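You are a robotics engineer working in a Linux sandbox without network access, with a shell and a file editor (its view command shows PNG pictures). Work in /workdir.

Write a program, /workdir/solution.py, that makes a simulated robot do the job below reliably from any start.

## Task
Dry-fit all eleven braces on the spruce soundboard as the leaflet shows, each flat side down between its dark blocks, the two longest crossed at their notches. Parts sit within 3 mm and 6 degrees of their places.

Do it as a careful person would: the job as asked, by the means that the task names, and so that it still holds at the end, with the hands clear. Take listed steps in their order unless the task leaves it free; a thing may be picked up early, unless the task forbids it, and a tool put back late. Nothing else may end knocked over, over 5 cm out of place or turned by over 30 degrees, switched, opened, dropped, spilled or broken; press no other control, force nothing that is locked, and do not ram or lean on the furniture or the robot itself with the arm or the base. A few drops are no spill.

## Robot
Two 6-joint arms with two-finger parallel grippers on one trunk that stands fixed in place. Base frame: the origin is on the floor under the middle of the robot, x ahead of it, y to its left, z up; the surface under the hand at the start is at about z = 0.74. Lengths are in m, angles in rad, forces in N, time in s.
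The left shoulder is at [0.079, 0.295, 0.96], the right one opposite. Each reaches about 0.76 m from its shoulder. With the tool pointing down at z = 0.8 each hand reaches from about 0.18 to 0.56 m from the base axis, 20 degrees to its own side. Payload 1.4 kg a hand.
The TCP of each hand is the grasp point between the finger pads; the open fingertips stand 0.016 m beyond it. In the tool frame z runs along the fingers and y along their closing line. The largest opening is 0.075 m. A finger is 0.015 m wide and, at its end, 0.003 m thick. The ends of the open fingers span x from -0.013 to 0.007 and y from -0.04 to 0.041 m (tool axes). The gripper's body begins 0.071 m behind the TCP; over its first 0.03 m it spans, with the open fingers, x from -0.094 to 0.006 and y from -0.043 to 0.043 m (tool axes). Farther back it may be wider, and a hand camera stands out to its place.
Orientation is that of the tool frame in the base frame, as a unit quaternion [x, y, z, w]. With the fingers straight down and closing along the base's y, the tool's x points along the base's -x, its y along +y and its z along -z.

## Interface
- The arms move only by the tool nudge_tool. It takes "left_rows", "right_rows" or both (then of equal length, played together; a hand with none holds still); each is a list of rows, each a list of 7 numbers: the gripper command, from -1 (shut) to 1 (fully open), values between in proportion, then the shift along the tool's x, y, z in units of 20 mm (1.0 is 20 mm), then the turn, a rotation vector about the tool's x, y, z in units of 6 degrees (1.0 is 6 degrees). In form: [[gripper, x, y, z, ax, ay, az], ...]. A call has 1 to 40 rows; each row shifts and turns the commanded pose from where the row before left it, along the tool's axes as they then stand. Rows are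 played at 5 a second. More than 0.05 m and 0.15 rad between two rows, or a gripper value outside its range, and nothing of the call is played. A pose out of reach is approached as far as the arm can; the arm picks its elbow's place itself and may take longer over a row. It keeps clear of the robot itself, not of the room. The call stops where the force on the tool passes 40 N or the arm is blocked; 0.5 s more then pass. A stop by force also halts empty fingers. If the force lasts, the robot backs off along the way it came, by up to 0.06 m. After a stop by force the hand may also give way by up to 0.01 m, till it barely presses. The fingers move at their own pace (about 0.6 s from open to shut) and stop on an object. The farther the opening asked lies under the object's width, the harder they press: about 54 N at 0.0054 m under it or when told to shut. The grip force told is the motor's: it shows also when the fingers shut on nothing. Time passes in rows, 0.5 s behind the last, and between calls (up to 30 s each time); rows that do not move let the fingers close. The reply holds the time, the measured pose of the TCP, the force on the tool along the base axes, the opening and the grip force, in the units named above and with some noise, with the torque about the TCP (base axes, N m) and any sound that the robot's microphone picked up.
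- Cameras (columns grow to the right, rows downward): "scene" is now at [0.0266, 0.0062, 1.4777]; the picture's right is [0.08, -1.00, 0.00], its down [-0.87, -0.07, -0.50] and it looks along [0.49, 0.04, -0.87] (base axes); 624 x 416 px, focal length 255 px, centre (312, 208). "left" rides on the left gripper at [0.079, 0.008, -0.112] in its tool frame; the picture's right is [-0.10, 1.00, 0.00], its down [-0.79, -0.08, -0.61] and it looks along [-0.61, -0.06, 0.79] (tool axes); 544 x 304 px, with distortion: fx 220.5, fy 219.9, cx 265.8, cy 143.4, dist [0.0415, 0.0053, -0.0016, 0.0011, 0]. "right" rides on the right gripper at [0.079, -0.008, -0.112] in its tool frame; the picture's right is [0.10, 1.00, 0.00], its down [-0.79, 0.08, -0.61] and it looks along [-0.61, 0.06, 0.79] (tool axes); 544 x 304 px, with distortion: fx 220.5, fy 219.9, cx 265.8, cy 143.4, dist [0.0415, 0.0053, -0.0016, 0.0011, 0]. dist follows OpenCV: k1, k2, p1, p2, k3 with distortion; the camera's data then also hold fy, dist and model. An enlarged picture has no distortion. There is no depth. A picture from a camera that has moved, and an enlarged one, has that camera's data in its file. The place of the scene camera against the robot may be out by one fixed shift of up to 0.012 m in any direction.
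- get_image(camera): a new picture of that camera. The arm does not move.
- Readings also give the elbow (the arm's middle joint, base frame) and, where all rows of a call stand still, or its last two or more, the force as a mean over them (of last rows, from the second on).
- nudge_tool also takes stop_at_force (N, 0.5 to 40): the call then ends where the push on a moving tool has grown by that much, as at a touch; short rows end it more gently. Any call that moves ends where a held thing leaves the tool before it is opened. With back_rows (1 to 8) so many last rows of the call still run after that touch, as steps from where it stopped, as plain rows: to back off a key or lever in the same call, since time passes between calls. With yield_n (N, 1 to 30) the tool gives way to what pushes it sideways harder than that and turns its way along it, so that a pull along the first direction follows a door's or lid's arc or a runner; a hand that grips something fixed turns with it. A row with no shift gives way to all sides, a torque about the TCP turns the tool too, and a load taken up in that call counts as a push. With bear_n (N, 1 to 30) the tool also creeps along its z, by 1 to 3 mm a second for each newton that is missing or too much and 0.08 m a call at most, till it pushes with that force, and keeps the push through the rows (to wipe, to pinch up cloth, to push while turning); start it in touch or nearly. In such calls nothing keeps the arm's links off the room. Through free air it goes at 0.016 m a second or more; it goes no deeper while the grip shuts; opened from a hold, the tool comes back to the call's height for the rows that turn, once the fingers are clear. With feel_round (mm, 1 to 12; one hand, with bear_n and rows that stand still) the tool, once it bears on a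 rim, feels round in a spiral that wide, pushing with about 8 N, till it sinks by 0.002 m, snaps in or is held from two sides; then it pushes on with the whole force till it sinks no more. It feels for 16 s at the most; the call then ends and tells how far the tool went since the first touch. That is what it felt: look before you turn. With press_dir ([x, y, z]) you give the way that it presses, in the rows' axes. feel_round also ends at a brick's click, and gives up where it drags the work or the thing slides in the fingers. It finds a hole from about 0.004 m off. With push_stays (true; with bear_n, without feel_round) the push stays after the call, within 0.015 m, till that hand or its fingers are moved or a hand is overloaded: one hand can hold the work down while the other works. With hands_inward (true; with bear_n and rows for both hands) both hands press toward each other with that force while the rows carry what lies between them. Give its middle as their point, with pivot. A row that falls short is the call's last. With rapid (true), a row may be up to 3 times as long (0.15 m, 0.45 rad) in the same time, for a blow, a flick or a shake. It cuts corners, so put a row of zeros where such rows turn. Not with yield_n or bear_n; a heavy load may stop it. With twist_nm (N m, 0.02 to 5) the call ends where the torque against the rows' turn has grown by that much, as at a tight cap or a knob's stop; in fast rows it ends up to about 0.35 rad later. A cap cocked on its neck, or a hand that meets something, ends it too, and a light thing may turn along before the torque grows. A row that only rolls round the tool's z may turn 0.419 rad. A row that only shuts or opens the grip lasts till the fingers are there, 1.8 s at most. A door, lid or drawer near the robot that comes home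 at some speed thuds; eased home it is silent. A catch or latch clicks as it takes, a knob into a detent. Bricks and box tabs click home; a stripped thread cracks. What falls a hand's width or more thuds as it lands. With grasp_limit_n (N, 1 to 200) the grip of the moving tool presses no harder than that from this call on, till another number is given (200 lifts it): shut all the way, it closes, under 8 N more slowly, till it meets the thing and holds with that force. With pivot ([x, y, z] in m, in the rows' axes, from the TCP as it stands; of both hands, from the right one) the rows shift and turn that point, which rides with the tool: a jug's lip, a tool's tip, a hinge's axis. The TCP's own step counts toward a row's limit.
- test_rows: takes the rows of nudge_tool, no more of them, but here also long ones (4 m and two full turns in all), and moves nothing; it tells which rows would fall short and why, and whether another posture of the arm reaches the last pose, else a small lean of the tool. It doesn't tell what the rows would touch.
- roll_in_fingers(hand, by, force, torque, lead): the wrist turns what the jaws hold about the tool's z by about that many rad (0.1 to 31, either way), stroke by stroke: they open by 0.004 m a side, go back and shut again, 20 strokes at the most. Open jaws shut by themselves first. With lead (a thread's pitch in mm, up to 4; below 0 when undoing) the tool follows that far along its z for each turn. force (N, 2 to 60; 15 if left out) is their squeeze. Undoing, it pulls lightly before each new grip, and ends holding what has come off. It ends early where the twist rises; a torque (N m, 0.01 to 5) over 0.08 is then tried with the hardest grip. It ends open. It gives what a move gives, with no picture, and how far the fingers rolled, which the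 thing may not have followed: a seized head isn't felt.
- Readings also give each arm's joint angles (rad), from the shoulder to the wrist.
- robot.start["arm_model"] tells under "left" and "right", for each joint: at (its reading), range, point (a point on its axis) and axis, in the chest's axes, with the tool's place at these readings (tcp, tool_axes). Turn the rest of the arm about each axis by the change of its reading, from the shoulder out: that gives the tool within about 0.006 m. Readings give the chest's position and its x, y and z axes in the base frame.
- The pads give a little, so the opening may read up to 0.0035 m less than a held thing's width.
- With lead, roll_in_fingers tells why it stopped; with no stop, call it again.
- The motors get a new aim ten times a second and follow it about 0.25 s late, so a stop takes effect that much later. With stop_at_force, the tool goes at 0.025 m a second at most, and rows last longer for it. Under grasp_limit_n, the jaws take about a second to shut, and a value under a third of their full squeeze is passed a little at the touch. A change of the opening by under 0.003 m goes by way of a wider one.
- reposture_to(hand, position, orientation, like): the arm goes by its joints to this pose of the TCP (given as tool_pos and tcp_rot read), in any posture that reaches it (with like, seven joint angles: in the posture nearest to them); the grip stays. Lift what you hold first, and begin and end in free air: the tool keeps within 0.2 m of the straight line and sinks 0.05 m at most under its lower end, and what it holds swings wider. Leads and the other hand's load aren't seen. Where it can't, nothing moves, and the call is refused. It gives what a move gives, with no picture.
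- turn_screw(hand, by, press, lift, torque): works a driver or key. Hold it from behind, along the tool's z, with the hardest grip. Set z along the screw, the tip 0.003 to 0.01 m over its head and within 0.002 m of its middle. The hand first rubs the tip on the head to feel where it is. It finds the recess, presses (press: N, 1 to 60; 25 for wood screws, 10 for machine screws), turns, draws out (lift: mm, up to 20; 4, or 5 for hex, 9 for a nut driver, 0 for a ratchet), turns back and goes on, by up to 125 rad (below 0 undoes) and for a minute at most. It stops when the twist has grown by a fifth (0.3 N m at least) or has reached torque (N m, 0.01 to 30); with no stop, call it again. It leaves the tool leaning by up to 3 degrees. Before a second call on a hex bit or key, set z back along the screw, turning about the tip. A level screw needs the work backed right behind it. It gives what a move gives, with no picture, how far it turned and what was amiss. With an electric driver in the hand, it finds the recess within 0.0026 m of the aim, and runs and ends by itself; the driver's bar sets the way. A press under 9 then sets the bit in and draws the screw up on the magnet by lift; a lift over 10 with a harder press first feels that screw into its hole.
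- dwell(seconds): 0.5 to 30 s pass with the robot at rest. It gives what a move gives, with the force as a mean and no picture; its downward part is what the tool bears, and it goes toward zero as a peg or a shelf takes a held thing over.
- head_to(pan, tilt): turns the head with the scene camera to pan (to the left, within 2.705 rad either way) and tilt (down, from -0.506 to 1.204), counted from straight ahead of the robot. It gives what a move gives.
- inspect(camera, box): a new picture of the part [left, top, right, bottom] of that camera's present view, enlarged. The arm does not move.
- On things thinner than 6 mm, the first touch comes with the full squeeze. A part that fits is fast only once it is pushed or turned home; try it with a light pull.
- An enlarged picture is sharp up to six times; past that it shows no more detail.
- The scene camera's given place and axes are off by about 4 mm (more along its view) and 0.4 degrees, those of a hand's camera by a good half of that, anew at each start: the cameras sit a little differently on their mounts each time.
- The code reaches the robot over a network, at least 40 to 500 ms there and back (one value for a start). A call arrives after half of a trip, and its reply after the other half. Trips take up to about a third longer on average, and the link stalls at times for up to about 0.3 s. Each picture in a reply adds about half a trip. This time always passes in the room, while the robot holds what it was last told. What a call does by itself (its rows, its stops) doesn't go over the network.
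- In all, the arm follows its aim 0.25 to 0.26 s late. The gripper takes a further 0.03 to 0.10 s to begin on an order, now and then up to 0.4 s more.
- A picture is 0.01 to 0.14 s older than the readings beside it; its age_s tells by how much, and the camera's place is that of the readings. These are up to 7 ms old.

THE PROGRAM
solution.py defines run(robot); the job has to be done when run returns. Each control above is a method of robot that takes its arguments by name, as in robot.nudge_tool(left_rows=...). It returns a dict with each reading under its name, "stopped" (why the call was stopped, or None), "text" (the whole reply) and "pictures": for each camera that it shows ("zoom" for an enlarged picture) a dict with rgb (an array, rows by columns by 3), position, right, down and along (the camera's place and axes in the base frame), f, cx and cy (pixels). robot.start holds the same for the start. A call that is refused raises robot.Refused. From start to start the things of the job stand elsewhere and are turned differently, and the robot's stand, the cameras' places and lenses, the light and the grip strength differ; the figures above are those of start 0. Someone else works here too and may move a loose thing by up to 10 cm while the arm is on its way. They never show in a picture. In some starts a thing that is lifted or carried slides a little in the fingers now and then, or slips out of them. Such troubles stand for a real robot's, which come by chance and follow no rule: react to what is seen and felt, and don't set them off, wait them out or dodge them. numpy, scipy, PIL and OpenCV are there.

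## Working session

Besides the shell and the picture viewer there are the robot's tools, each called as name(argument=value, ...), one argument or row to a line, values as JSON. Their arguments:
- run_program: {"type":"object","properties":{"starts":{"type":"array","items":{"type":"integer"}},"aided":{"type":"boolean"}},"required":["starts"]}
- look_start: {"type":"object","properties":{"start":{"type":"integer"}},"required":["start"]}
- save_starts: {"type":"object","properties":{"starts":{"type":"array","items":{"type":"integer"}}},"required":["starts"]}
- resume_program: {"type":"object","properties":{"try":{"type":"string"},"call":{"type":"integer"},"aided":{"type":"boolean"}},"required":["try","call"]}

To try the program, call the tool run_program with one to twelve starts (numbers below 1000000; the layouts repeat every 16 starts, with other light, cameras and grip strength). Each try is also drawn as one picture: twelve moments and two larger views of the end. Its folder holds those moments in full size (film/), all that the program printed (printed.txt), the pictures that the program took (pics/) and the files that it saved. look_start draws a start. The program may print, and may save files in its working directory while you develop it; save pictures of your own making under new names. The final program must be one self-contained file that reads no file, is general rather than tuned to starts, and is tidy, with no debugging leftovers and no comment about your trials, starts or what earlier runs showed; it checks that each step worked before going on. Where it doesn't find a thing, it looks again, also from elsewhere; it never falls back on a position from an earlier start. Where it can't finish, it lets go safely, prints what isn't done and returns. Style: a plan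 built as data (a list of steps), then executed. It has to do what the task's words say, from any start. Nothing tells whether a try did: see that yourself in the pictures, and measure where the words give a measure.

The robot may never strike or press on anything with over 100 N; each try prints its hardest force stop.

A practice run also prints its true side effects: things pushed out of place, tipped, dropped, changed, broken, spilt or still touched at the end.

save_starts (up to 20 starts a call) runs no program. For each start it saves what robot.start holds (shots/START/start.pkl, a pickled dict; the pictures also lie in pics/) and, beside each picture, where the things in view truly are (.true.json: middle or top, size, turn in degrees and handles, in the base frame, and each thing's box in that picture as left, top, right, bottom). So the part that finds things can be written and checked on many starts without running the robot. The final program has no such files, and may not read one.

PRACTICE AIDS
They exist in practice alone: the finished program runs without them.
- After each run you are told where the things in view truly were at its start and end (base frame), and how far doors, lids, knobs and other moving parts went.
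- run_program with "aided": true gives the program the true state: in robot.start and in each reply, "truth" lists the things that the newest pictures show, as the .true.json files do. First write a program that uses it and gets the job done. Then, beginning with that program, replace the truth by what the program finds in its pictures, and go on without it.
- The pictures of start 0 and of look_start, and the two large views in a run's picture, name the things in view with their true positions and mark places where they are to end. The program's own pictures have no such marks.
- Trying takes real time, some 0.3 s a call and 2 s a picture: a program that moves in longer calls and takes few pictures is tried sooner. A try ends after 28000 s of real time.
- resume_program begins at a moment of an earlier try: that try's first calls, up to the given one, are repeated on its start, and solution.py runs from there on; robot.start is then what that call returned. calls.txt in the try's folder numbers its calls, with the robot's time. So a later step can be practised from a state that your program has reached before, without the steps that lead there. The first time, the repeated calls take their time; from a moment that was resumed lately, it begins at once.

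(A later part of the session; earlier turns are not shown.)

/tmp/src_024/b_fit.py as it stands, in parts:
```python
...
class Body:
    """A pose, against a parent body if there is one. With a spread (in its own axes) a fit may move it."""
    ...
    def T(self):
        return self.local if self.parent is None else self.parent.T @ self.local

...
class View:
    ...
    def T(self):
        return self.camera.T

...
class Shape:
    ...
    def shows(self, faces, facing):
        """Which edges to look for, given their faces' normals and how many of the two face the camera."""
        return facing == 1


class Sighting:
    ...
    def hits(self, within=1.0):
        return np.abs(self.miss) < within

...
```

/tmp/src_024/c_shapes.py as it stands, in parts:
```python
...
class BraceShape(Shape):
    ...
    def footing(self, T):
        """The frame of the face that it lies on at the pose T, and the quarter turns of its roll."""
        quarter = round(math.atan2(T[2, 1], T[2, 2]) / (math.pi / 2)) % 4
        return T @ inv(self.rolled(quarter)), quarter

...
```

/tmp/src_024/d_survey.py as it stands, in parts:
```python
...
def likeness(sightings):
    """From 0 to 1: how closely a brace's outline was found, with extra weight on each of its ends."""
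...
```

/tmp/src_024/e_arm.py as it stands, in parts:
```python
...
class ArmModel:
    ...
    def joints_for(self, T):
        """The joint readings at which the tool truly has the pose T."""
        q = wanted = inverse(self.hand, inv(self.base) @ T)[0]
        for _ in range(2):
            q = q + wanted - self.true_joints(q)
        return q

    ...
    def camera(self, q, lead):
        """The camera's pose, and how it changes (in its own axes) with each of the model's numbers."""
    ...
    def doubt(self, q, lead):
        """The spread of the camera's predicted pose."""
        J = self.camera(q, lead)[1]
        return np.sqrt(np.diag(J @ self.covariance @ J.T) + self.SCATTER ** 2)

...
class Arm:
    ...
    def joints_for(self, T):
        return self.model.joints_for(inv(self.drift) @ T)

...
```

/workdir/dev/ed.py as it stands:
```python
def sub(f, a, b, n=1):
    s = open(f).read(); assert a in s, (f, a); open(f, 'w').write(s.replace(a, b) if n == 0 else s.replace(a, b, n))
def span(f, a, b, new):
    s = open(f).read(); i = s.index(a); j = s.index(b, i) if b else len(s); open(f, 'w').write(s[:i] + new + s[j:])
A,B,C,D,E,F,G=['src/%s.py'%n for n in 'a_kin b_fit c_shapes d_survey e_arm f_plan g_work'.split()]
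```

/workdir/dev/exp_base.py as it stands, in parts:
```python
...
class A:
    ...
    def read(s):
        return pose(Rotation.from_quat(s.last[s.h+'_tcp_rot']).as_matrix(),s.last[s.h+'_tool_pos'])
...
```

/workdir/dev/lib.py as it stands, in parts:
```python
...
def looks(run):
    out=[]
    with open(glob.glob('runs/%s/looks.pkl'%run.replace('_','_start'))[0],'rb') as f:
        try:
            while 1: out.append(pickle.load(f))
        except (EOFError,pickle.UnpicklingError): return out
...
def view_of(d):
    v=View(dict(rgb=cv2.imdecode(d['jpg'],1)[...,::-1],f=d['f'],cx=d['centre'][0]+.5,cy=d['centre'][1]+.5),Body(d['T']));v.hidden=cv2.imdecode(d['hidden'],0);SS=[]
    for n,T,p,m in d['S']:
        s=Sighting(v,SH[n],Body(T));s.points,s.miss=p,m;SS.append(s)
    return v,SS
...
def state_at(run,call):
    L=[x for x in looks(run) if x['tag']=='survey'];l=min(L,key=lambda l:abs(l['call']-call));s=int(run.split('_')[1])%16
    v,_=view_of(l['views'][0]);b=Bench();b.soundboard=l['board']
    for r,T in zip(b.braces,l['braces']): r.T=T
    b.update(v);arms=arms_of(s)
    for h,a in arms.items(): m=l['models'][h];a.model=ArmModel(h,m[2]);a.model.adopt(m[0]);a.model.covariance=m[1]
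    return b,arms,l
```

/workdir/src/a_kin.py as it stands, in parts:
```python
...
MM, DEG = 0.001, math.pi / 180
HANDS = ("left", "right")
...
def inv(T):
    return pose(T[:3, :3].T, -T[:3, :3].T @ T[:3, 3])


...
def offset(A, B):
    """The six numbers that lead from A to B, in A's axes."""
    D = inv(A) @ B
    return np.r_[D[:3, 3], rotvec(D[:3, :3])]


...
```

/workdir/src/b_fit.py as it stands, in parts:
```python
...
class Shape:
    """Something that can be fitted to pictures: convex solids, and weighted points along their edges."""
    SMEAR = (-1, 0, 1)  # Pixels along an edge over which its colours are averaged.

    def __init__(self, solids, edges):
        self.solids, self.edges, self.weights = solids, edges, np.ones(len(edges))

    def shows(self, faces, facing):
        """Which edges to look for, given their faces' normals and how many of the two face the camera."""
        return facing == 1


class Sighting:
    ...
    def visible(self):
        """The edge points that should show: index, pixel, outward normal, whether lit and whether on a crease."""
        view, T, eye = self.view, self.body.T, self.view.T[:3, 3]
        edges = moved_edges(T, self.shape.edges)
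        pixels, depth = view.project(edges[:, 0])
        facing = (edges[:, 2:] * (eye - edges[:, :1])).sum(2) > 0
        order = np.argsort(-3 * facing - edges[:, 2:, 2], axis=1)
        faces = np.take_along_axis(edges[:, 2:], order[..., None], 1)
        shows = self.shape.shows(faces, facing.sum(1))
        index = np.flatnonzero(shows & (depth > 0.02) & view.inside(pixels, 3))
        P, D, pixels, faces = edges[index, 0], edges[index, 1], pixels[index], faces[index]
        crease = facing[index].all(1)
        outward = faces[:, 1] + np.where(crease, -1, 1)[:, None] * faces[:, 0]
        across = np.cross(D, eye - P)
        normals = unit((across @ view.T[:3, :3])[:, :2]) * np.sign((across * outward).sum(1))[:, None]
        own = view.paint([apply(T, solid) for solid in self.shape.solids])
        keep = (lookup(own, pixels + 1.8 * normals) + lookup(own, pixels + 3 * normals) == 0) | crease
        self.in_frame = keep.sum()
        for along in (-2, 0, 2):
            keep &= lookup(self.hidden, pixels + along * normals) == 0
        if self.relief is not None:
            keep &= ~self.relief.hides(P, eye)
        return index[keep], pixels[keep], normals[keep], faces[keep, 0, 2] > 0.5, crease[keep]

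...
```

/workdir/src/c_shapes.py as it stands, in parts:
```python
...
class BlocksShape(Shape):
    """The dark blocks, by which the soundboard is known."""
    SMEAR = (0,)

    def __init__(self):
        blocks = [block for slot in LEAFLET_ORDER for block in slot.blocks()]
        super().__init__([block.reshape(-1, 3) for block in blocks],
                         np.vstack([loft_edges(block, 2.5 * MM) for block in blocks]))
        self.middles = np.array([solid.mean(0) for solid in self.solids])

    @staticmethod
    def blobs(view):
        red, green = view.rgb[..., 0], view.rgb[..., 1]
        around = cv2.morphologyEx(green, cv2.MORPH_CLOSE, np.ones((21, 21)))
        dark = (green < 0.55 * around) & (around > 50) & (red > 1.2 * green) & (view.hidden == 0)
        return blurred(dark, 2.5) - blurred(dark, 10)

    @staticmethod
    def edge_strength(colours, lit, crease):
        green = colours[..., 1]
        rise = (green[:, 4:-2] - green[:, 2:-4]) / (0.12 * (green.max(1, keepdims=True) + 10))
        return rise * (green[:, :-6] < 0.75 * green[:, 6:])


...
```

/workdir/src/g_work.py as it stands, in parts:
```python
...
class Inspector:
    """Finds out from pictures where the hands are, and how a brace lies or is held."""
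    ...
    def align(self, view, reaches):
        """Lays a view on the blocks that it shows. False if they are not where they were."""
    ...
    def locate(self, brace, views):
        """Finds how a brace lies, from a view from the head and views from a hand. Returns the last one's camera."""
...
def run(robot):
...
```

View /workdir/dev/a.png

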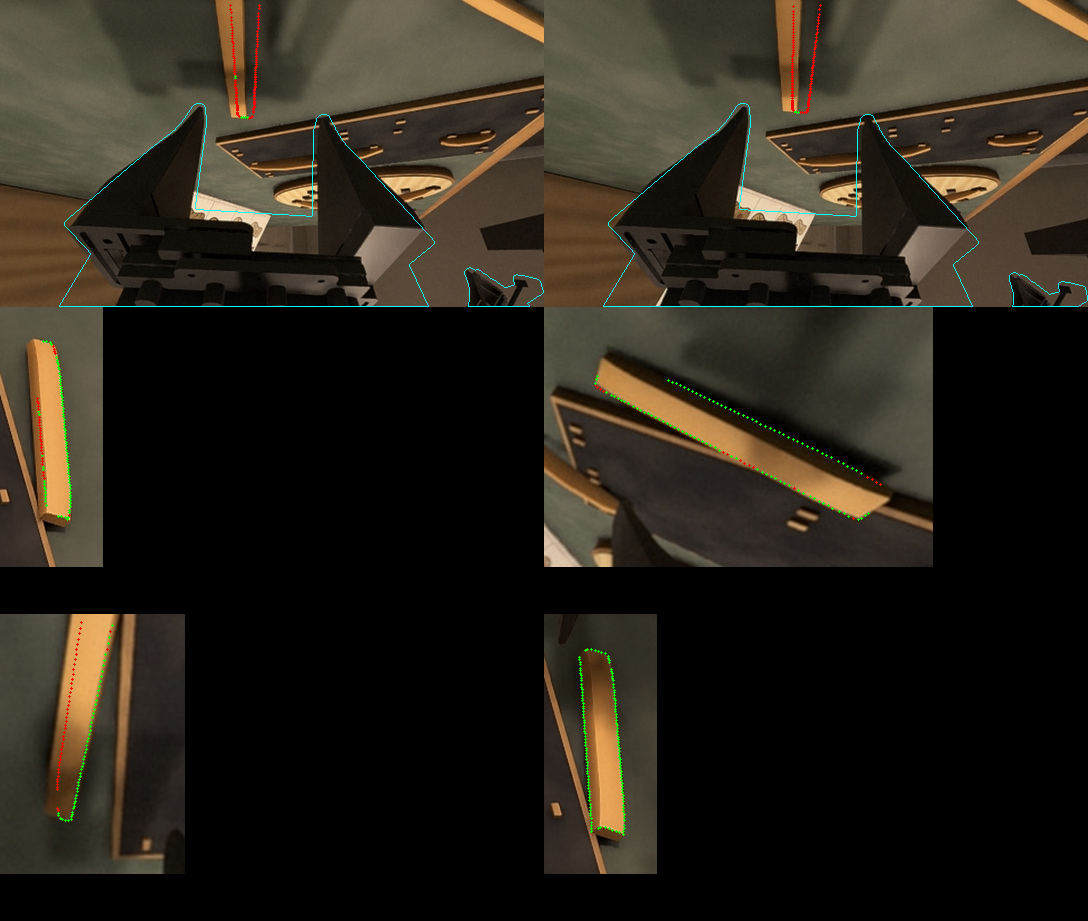

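```bash
cd /workdir && cat > dev/t32.py <<'E'
exec(open('dev/lib.py').read())
# re-run locate offline: python3 dev/t32.py run[:call] ...
def redo(run,L,l):
    sv=[x for x in L if x['tag']=='survey' and x['call']<=l['call']][-1]
    b,arms,_=state_at(run,sv['call'])
    name=l['views'][0]['S'][0][0];T=l['views'][0]['S'][0][1]
    prev=[x for x in L if x['call']<l['call']][-1]
    for r,X in zip(b.braces,prev['braces']): r.T=X
    c=[r for r in b.braces if r.shape.name==name and r.T is not None and np.linalg.norm(r.T[:3,3]-T[:3,3])<.03]
    if not c: return
    br=min(c,key=lambda r:np.linalg.norm(r.T[:3,3]-T[:3,3]))
    views=[]
    for d in l['views']:
        v,_=view_of(d);v.camera=Body(d['prior']);v.camera.information=d['info'];v.camera.covariance=np.linalg.inv(d['info']);views.append(v)
    h=min(HANDS,key=lambda h:np.linalg.norm(l['arms'][h][0][:3,3]-views[-1].T[:3,3]));arm=arms[h];A=l['arms'][h][0]
    ins=Inspector(None,arms,b);v=views[-1];v.camera=Body(A@arm.model.mount,2*arm.model.doubt(arm.model.joints_for(A),np.zeros(6)))
    ins.align(v,[6,3,2,2]);al=offset(v.camera.prior,v.T)*1e3;n=len(LAST[0][0].miss)
    T0=br.T
    try: cam=ins.locate(br,views);r='ok'
    except Setback: r='FAIL'
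    S=LAST[0]
    print(run,l['call'],name[:12],r,n,'al',np.round(al).astype(int),'tot',np.round(offset(v.camera.prior,S[-1].view.T)*1e3).astype(int),'sd',np.round(np.diag(v.camera.information)**-.5*1e3).astype(int),' '.join('%d/%d'%(s.hits().sum(),len(s.miss)) for s in S),'%.2f'%likeness(S),'q',br.shape.footing(S[0].body.T)[1],flush=True)
LAST=[None];_fit=fit
def fit(S,r): LAST[0]=S;return _fit(S,r)
for a in sys.argv[1:]:
    run,*c=a.split(':');L=looks(run)
    for l in L:
        if l['tag']=='examine' and (not c or str(l['call']) in c): redo(run,L,l)
E
python3 dev/t32.py 024_39:277:302:327 023_23:278 024_85:274:285; cat > /tmp/e5.py <<'E'
exec(open('dev/ed.py').read())
sub(B,'''its colours are averaged.
''','''its colours are averaged.
    COARSEST = 4 * MM  # Where a pixel covers more than this, its edges cannot be made out.
''')
sub(B,'''        shows = self.shape.shows(faces, facing.sum(1))
''','''        shows = self.shape.shows(faces, facing.sum(1)) & (depth < view.f * self.shape.COARSEST)
''')
sub(C,'    SMEAR = (0,)\n','    SMEAR, COARSEST = (0,), 1.7 * MM\n')
E
python3 /tmp/e5.py;python3 dev/t32.py 024_39:277:302:327 023_23:278
```

```text
024_39 277 flat neck gr FAIL 284 al [ 3  0 -1  6 14  1] tot [ 3  0 -1  5 14  1] sd [ 1  1  1  4  4  4] 134/138 138/138 4/118 0.69 q 0
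024_39 302 flat neck gr FAIL 298 al [ 1  0 -1  3  9 -1] tot [ 1 -1 -1  2  9 -1] sd [ 1  1  1  4  4  4] 131/138 136/138 4/116 0.69 q 0
024_39 327 flat neck gr FAIL 268 al [ 2  0 -1  4 12 -2] tot [ 3  0 -1  4 12 -1] sd [ 1  1  1  4  4  4] 128/138 134/138 5/124 0.69 q 0
023_23 278 flat neck gr FAIL 310 al [ 3  1 -1  3 13 -4] tot [ 4  1  0  3 13 -4] sd [ 1  2  1  4  4  4] 121/123 117/117 16/118 0.67 q 0
024_85 274 flat neck gr ok 0 al [ 0  0  0  0  0  0] tot [ 0  1  0 -2  1  0] sd [ 1  1  1  4  4  4] 81/112 103/120 53/101 0.68 q 1
024_85 285 flat neck gr ok 0 al [ 0  0  0  0  0  0] tot [ 0  0  0  0  1  0] sd [ 1  1  1  4  4  4] 124/140 123/140 94/101 0.82 q 2
024_39 277 flat neck gr FAIL 0 al [ 0  0  0  0  0  0] tot [ 0  0  0  0  0  0] sd [ 1  1  1  4  4  4] 132/138 137/138 1/116 0.67 q 0
024_39 302 flat neck gr FAIL 7 al [ 0  0  0 -1  1  0] tot [ 0  0  0 -1  1  1] sd [ 1  1  1  4  4  4] 128/138 136/138 7/114 0.68 q 0
024_39 327 flat neck gr FAIL 0 al [ 0  0  0  0  0  0] tot [ 0  0  0  0  0  0] sd [ 1  1  1  4  4  4] 128/138 135/138 5/122 0.67 q 0
023_23 278 flat neck gr FAIL 0 al [ 0  0  0  0  0  0] tot [ 0  0  0  0  0  0] sd [ 1  2  1  4  4  4] 134/138 137/138 1/118 0.68 q 0
```

```bash
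cd /workdir && ls && ls src dev runs | head -150 && diff -r /tmp/src_024 src | head -150; cat mk.sh
```

```text
dev
mk.sh
pics
runs
shots
solution.py
src
start0
dev:
all.png
an2.py
an5.py
an6.py
ba.py
board.npy
boardfit.py
ed.py
exp1.py
exp2.py
exp3.py
exp4.py
exp5.py
exp_base.py
few.py
fing.py
geom.pkl
hooks.py
ins.py
kin.py
kin2.py
lg.sh
lib.py
m12.png
m3.png
mkb.py
mont.py
old_fit.py
only.py
par.sh
plot.py
pnp.pkl
pnp.py
prof.py
sc.py
sh.sh
side.py
side2.py
t1.py
t10.py
t11.py
t12.py
t2.py
t20.py
t21.py
t22.py
t23.py
t24.py
t3.py
t30.py
t31.py
t32.py
t4.py
t5.py
t6.py
t7.py
t8.py
t9.py
tab.py
tr.py
v.py
v3.py
x1.py
x2.py
x3.py

runs:
018_start0
018_start1
018_start10
018_start11
018_start12
018_start15
018_start2
018_start3
018_start5
018_start6
018_start7
018_start8
019_start11
019_start13
019_start14
019_start16
019_start19
019_start26
019_start28
019_start4
019_start5
019_start7
019_start8
019_start9
022_start21
022_start37
022_start5
022_start53
023_start22
023_start23
023_start24
023_start27
023_start31
023_start33
023_start34
023_start35
023_start44
023_start51
023_start53
023_start69
024_start101
024_start20
024_start25
024_start29
024_start30
024_start32
024_start39
024_start40
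024_start42
024_start60
024_start67
024_start85
025_start85

src:
a_kin.py
b_fit.py
c_shapes.py
d_survey.py
e_arm.py
f_plan.py
g_work.py
diff -r /tmp/src_024/b_fit.py src/b_fit.py
136a137
>     COARSEST = 4 * MM  # Where a pixel covers more than this, its edges cannot be made out.
165c166
<         shows = self.shape.shows(faces, facing.sum(1))
---
>         shows = self.shape.shows(faces, facing.sum(1)) & (depth < view.f * self.shape.COARSEST)
diff -r /tmp/src_024/c_shapes.py src/c_shapes.py
140c140
<     SMEAR = (0,)
---
>     SMEAR, COARSEST = (0,), 1.7 * MM
diff -r /tmp/src_024/f_plan.py src/f_plan.py
8c8
< ROLLS = np.outer([8, 16, 24, 32, 40], [1, -1]).ravel() * DEG
---
> ROLLS = np.outer([8, 16, 24, 28, 32, 40], [1, -1]).ravel() * DEG
114c114
<         yield sign * width / 2 * EY, pose(None, -sign * far * EY), (-0.6, 1)
---
>         yield sign * width / 2 * EY, pose(None, -sign * far * EY), (-0.25, 1)
347c347
<         totals = costs + arm.model.strain(way[0]) + arm.model.strain(way[-1])
---
>         totals = costs + 20 * np.maximum(lead - 0.2, 0) ** 2 + arm.model.strain(way[0]) + arm.model.strain(way[-1])
diff -r /tmp/src_024/g_work.py src/g_work.py
438,439c438,441
<         arm.creep(start, 1.5 * MM, -self.BEARING / 3 * EZ)
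<         arm.creep(end, 2 * MM, -self.BEARING / 3 * EZ)
---
>         leading = start[:3, 2] @ unit((end - start)[:3, 3]) > 0.3
>         press = 0 if leading else self.BEARING / 3  # Tips that lead would dig into the mat.
>         arm.creep(start, 1.5 * MM, -press * EZ)
>         arm.creep(end, 2 * MM, -press * EZ)
# sh mk.sh [dev files...] : build solution.py
cat src/*.py "$@" > solution.py && python3 -c "import ast;ast.parse(open('solution.py').read())" && wc -l solution.py
```

```bash
cd /workdir && cp /tmp/src_024/b_fit.py /tmp/src_024/c_shapes.py src/ && sh mk.sh && cp -r src /tmp/src_026pre && sed -n 1,260p src/g_work.py
```

```text
2385 solution.py


# ---------------------------------------------------------------- doing the work

def viewpoints(arm, bench, random, count):
    """Tool poses over the soundboard whose views together tell most about an arm's errors."""
    blocks, bulk, ground = apply(bench.soundboard, BLOCKS.middles), arm.bulk(), bench.relief().widened(0.02)
    poses = []
    for _ in range(4000):
        at = apply(bench.soundboard, random.uniform((-0.2, -0.25, 0), (0.15, 0.25, 0)))
        out = at - arm.model.shoulder[:3, 3]
        heading, pitch, roll = random.uniform((-1.8, -0.3, -0.3), (1.8, 0.7, 0.3))
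        T = pose(tool_turn(math.atan2(out[1], out[0]) + heading, pitch, roll), at)
        T = shifted(T, (random.uniform(0.815, 0.86) - apply(T, bulk)[:, 2].min()) * EZ)
        X, points = apply(inv(T @ arm.model.mount), blocks), apply(T, bulk)
        seen = (np.abs(X[:, :2]) < X[:, 2:] * (1.1, 0.6)).all(1) & (X[:, 2] < 0.35)
        if seen.sum() >= 24 and arm.model.strain(T) < 0.2 and (points[:, 2] > ground.at(points) + 0.03).all():
            poses.append(T)
            if len(poses) == 200:
                break
    lessons = [arm.model.camera(inverse(arm.hand, T)[0], np.zeros(6))[1] / ArmModel.SCATTER[:, None] for T in poses]
    covariance, chosen = arm.model.covariance, []
    for _ in range(min(count, len(poses))):
        best = np.argmax([np.linalg.slogdet(np.eye(6) + J @ covariance @ J.T)[1] for J in lessons])
        J = lessons.pop(best)
        chosen.append(poses.pop(best))
        covariance = np.linalg.inv(np.linalg.inv(covariance) + J.T @ J)
    return sorted(chosen, key=lambda T: inverse(arm.hand, T)[0][5])


def side_view(arm, bench, brace, here, random):
    """A tool pose, near the pose here, from which the hand's camera sees a brace's flank."""
    points, bulk = apply(brace.T, brace.shape.middles[::3]), arm.bulk()
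    changes = random.normal(size=(1500, 6)) * (0.08, 0.08, 0, 0.25, 0.25, 0.7)
    poses = np.tile(here, (len(changes), 1, 1))
    poses[:, :3, :3] = Rotation.from_rotvec(changes[:, 3:]).as_matrix() @ here[:3, :3]
    poses[:, :3, 3] += changes[:, :3]
    poses[:, 2, 3] += arm.CRUISE_Z - apply_each(poses, bulk)[..., 2].min(1)
    cameras = poses @ arm.model.mount
    X = apply_each(np.linalg.inv(cameras), points)
    right, down = np.abs(X[..., 0]) / X[..., 2], X[..., 1] / X[..., 2]
    seen = (X[..., 2] > 0) & (right < 1.1) & (down > -0.56) & (down < np.clip(right - 0.6, -0.22, 0.5))
    seen &= ~bench.relief(brace).hides(points, cameras[:, None, :3, 3])
    eye = apply(inv(brace.shape.footing(brace.T)[0]), cameras[:, :3, 3])
    flank = np.minimum(np.abs(unit(eye[:, 1:])[:, 0]), 0.75)
    worth = (seen * (seen[:, :1] + 1) * (seen[:, -1:] + 1) / np.maximum(X[..., 2], 0.15)).mean(1) * flank
    around = apply_each(poses, bulk)
    costs = arm.model.strain(poses) + np.linalg.norm(changes * (3, 3, 0, 0.5, 0.5, 0.3), axis=1) - 0.15 * worth
    costs[(around[..., 2] < bench.ground.widened(0.02).at(around) + 0.02).any(1)] = np.inf
    return poses[costs.argmin()] if costs.min() < np.inf else here


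def lookout(arms, bench, place, random):
    """An arm, and a tool pose from which its camera looks down on a place; None if there is none."""
    angles = random.uniform((-math.pi, -0.5, -0.3), (math.pi, 0.5, 0.3), (400, 3))
    poses, found = np.array([pose(R) for R in itertools.starmap(tool_turn, angles)]), []
    for arm in arms:
        cameras, placed = poses @ arm.model.mount, poses.copy()
        placed[:, :3, 3] = place - apply_each(cameras, np.array([[0, -0.11, 0.27]]))[:, 0]
        around = apply_each(placed, arm.bulk())
        clear = (around[..., 2] > np.maximum(bench.ground.widened(0.02).at(around) + 0.02, arm.CRUISE_Z)).all(1)
        found += [(arm, T) for T in placed[clear & (arm.model.strain(placed) < 0.5)]]
    return found[random.integers(len(found))] if found else None


class Inspector:
    """Finds out from pictures where the hands are, and how a brace lies or is held."""
    SLIDES = np.array([0, 6, -6, 13, -13, 21, -21, 31, -31]) * DEG

    def __init__(self, eyes, arms, bench):
        self.eyes, self.arms, self.bench = eyes, arms, bench

    def align(self, view, reaches):
        """Lays a view on the blocks that it shows. False if they are not where they were."""
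        loads = view.paint([solid for arm in self.arms.values() for solid in arm.load_solids()], 5)
        blocks = self.bench.blocks_in(view, hidden=view.hidden | loads)
        for spread in (None, (4 * MM, 4 * MM, 3 * MM, 0.02, 0.02, 0.02)):
            if spread:
                hunt([blocks], view.camera, np.minimum(spread, 4 * np.sqrt(np.diag(view.camera.covariance))))
            fit([blocks], reaches)
            if blocks.share() >= 0.5:
                return True
            view.camera.undo_fit()
            if len(blocks.miss) < 40:
                return True
        return False

    def view_from(self, arm):
        """A view from a hand. The blocks in it, if any, tell where the hand is."""
        view = self.eyes.hand(arm)
        view.aligned = self.align(view, [6, 3, 2, 2])
        return view

    def view_from_head(self, shape, T):
        """A close view from the scene camera, trusted the less the farther it is from the blocks."""
        view = self.eyes.scene(apply(T, shape.corners), 1500.0)
        astray = MM + 0.003 * np.linalg.norm(T[:3, 3] - self.bench.soundboard[:3, 3])
        view.camera = Body(view.T, on_table(astray, 0.001))
        view.aligned = self.align(view, [5, 3, 2])
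        return view

    def view_across(self, watcher, shape, T):
        """A close view from the side, by the camera of the hand that waits."""
        blocks = apply(self.bench.soundboard, BLOCKS.middles)
        nearest = blocks[np.argsort(np.linalg.norm(blocks - T[:3, 3], axis=1))[:24]]
        view = self.eyes.hand(watcher, np.vstack([apply(T, shape.corners), nearest]))
        view.aligned = self.align(view, [12, 8, 5, 3, 2])
        if view.aligned:
            watcher.trust(view.camera)
        return view

    def locate(self, brace, views):
        """Finds how a brace lies, from a view from the head and views from a hand. Returns the last one's camera."""
        shape, relief = brace.shape, self.bench.relief(brace)
        footing, lies = shape.footing(brace.T)
        ray = views[0].T[:3, 3] - footing[:3, 3]

        def trial(body, reaches, credit):
            sightings = [Sighting(view.taken_by(view.camera.as_fitted()), shape, body, relief) for view in views]
            fit(sightings, reaches)
            return likeness(sightings) + credit, sightings

        trials = [trial(seated_body(shape, seat), [3, 2, 2], 0.12) for seat in self.bench.seats_near(brace)]
        for rise, quarter in itertools.product((0, 8 * MM), (lies + np.arange(4)) % 4):
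            body = resting_body(shape, shifted(footing, ray * rise / ray[2]) @ shape.rolled(quarter), 5 * MM, 3 * MM)
            trials.append(trial(body, [8, 5, 3, 2, 2], -shape.DOUBTS[quarter]))
        sightings = max(trials, key=lambda outcome: outcome[0])[1]
        fit(sightings, [2])
        if likeness(sightings[1:]) < 0.45 or sightings[-1].belied():
            brace.T, brace.last_place = None, footing[:3, 3]
            raise Setback(f"the {shape.name} does not lie where it was")
        brace.T = sightings[0].body.T
        return sightings[-1].view.camera

    def look_in_hand(self, arm, slides=SLIDES):
        """Finds how the brace sits in the fingers, and where the hand is. False if the pictures do not tell."""
        shape, T, watcher = arm.load.shape, arm.T @ arm.hold, self.arms[OTHER[arm.hand]]
        views = [self.view_from(arm), self.view_from_head(shape, T), self.view_across(watcher, shape, T)]
        if arm.has_lost_load():
            raise Setback(f"the {shape.name} slipped out of the fingers")
        if sum(not view.aligned for view in views) > 1:
            raise Setback("the soundboard is not where it was")
        views[2].hidden |= views[2].paint([solid for brace in self.bench.lying() for solid in brace.solids()], 1)
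        pads = pose((arm.hold @ inv(shape.rolled(gripped_quarter(arm.hold))))[:3, :3], PAD_POINT)
        relief = self.bench.relief()

        def trial(slide, spread, reaches):
            copies = [view.taken_by(view.camera.as_fitted()) for view in views if view.aligned or view is views[0]]
            grip = Body(inv(arm.model.mount) @ pads @ pose(rot(slide * EY)), spread, copies[0].camera)
            body = Body(inv(pads) @ arm.hold, parent=grip)
            sightings = [Sighting(view, shape, body, relief) for view in copies]
            fit(sightings, reaches)
            return sightings

        best = trial(0, [3 * MM, 1.5 * MM, 1.5 * MM, 0.02, 0.025, 0.006], [7, 4, 3, 2, 2])
        if evidence(best[1:]) < 15 + 0.25 * sum(len(sighting.miss) for sighting in best[1:]):
            wide = [8 * MM, 1.5 * MM, 4 * MM, 0.02, 0.08, 0.006]
            slid = [trial(slide, wide, [14, 9, 6, 4, 3, 2]) for slide in slides]
            best = max([best] + slid, key=lambda sightings: evidence(sightings) + 6 * (sightings is best))
        fit(best, [2])
        if any(sighting.belied() for sighting in best):
            return False
        arm.trust(best[0].view.camera)
        arm.hold = inv(arm.T) @ best[0].body.T
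        return True


class Workshop:
    """The robot at the bench. The actions that steps name are its methods."""
    TRIES, ROUNDS = 12, 20  # For one step: how often it may meet a setback, and how often it may go for a brace.
    # A brace that has landed on its blocks is drawn to and fro till it drops in: along it, across it and round.
    GROPING = np.array([(0, -4, 0), (0, 4, 1.5), (4, 0, -1.5), (-4, 0, 0), (0, -5, -1.5), (0, 5, 0)]) * (MM, MM, DEG)
    BEARING, PULLS = 3.0, (0.6, 1.2, 1.8, 2.4)  # Newtons.

    def __init__(self, robot):
        link = Link(robot)
        self.arms = {hand: Arm(link, hand) for hand in HANDS}
        self.bench = Bench()
        self.eyes = Eyes(link, self.arms, self.bench)
        self.inspector = Inspector(self.eyes, self.arms, self.bench)
        self.random = np.random.default_rng(0)
        self.spruce = {hand: [] for hand in HANDS}  # Its colour in each hand's camera.
        self.setbacks = self.rounds = 0

    # ------------------------------------------------------------ executing a plan

    def perform(self, steps):
        for step in steps:
            getattr(self, step.action)(*step.details)

    def accomplish(self, step):
        """Performs a step till it has worked. False if it never does."""
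        setback, self.rounds = None, 0
        for self.setbacks in range(self.TRIES):
            try:
                if setback:
                    self.recover(setback)
                self.perform([step])
                return True
            except Setback as error:
                setback = error
                print(f"setback: {setback}")
        return False

    def recover(self, setback):
        """Gets the hands clear and empty, and the knowledge of the table up to date."""
        for arm in self.arms.values():
            if arm.has_lost_load():
                arm.load.held, arm.load.last_place, arm.load = False, (arm.T @ arm.hold)[:3, 3], None
            arm.rise()
            arm.anchor()
        if not isinstance(setback, Rethink):
            self.survey()
        for arm in self.arms.values():
            if arm.load is not None:
                self.perform(self.steps_to_unload(arm))
                self.survey()

    def travel(self, arm, goal):
        """Takes one arm to a pose, after the other has made way."""
        self.arms[OTHER[arm.hand]].park(self.bench.ground)
        arm.travel(goal, self.bench.ground)

    # ------------------------------------------------------------ looking

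    def get_ready(self):
        self.eyes.turn_head(0.0, 1.0)
        for arm in self.arms.values():
            arm.anchor()
        self.survey()

    def survey(self):
        """Takes the arms aside and finds the soundboard and the braces anew."""
        self.stand_clear()
        if self.eyes.wide is None or not self.bench.update(self.eyes.scene()):
            self.eyes.turn_head(*self.random.uniform((-0.15, 0.9), (0.15, 1.1)))
            raise Setback("the soundboard is not to be seen")

    def stand_clear(self):
        for arm in sorted(self.arms.values(), key=lambda arm: arm.load is not None):
            arm.park(self.bench.ground)

    def calibrate(self, arm):
        """Learns an arm's errors from its camera's views of the blocks."""
        soundboard = self.bench.soundboard
        arm.model.forget()
        for T in viewpoints(arm, self.bench, self.random, 12):
            self.travel(arm, shifted(T, 0.02 * (len(arm.model.samples) < 3) * EZ))
            view = self.eyes.hand(arm)
            view.camera = Body(view.T, [0.03] * 3 + [0.15] * 3)
            blocks = self.bench.blocks_in(view)
            hunt([blocks], view.camera, 1.3 * arm.model.doubt(*arm.state()) + MM)
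            fit([blocks], [5, 3, 2, 2])
            if blocks.share() > 0.7:
                arm.model.learn(*arm.state(), view.T, view.camera.covariance)
                self.spruce[arm.hand] += self.bench.spruce_colours(view)
        self.survey()
        if distance(soundboard, self.bench.soundboard, 0.2) > MM:
            raise Rethink("the soundboard was moved while it served as the measure")
        if len(arm.model.samples) < 8:
```

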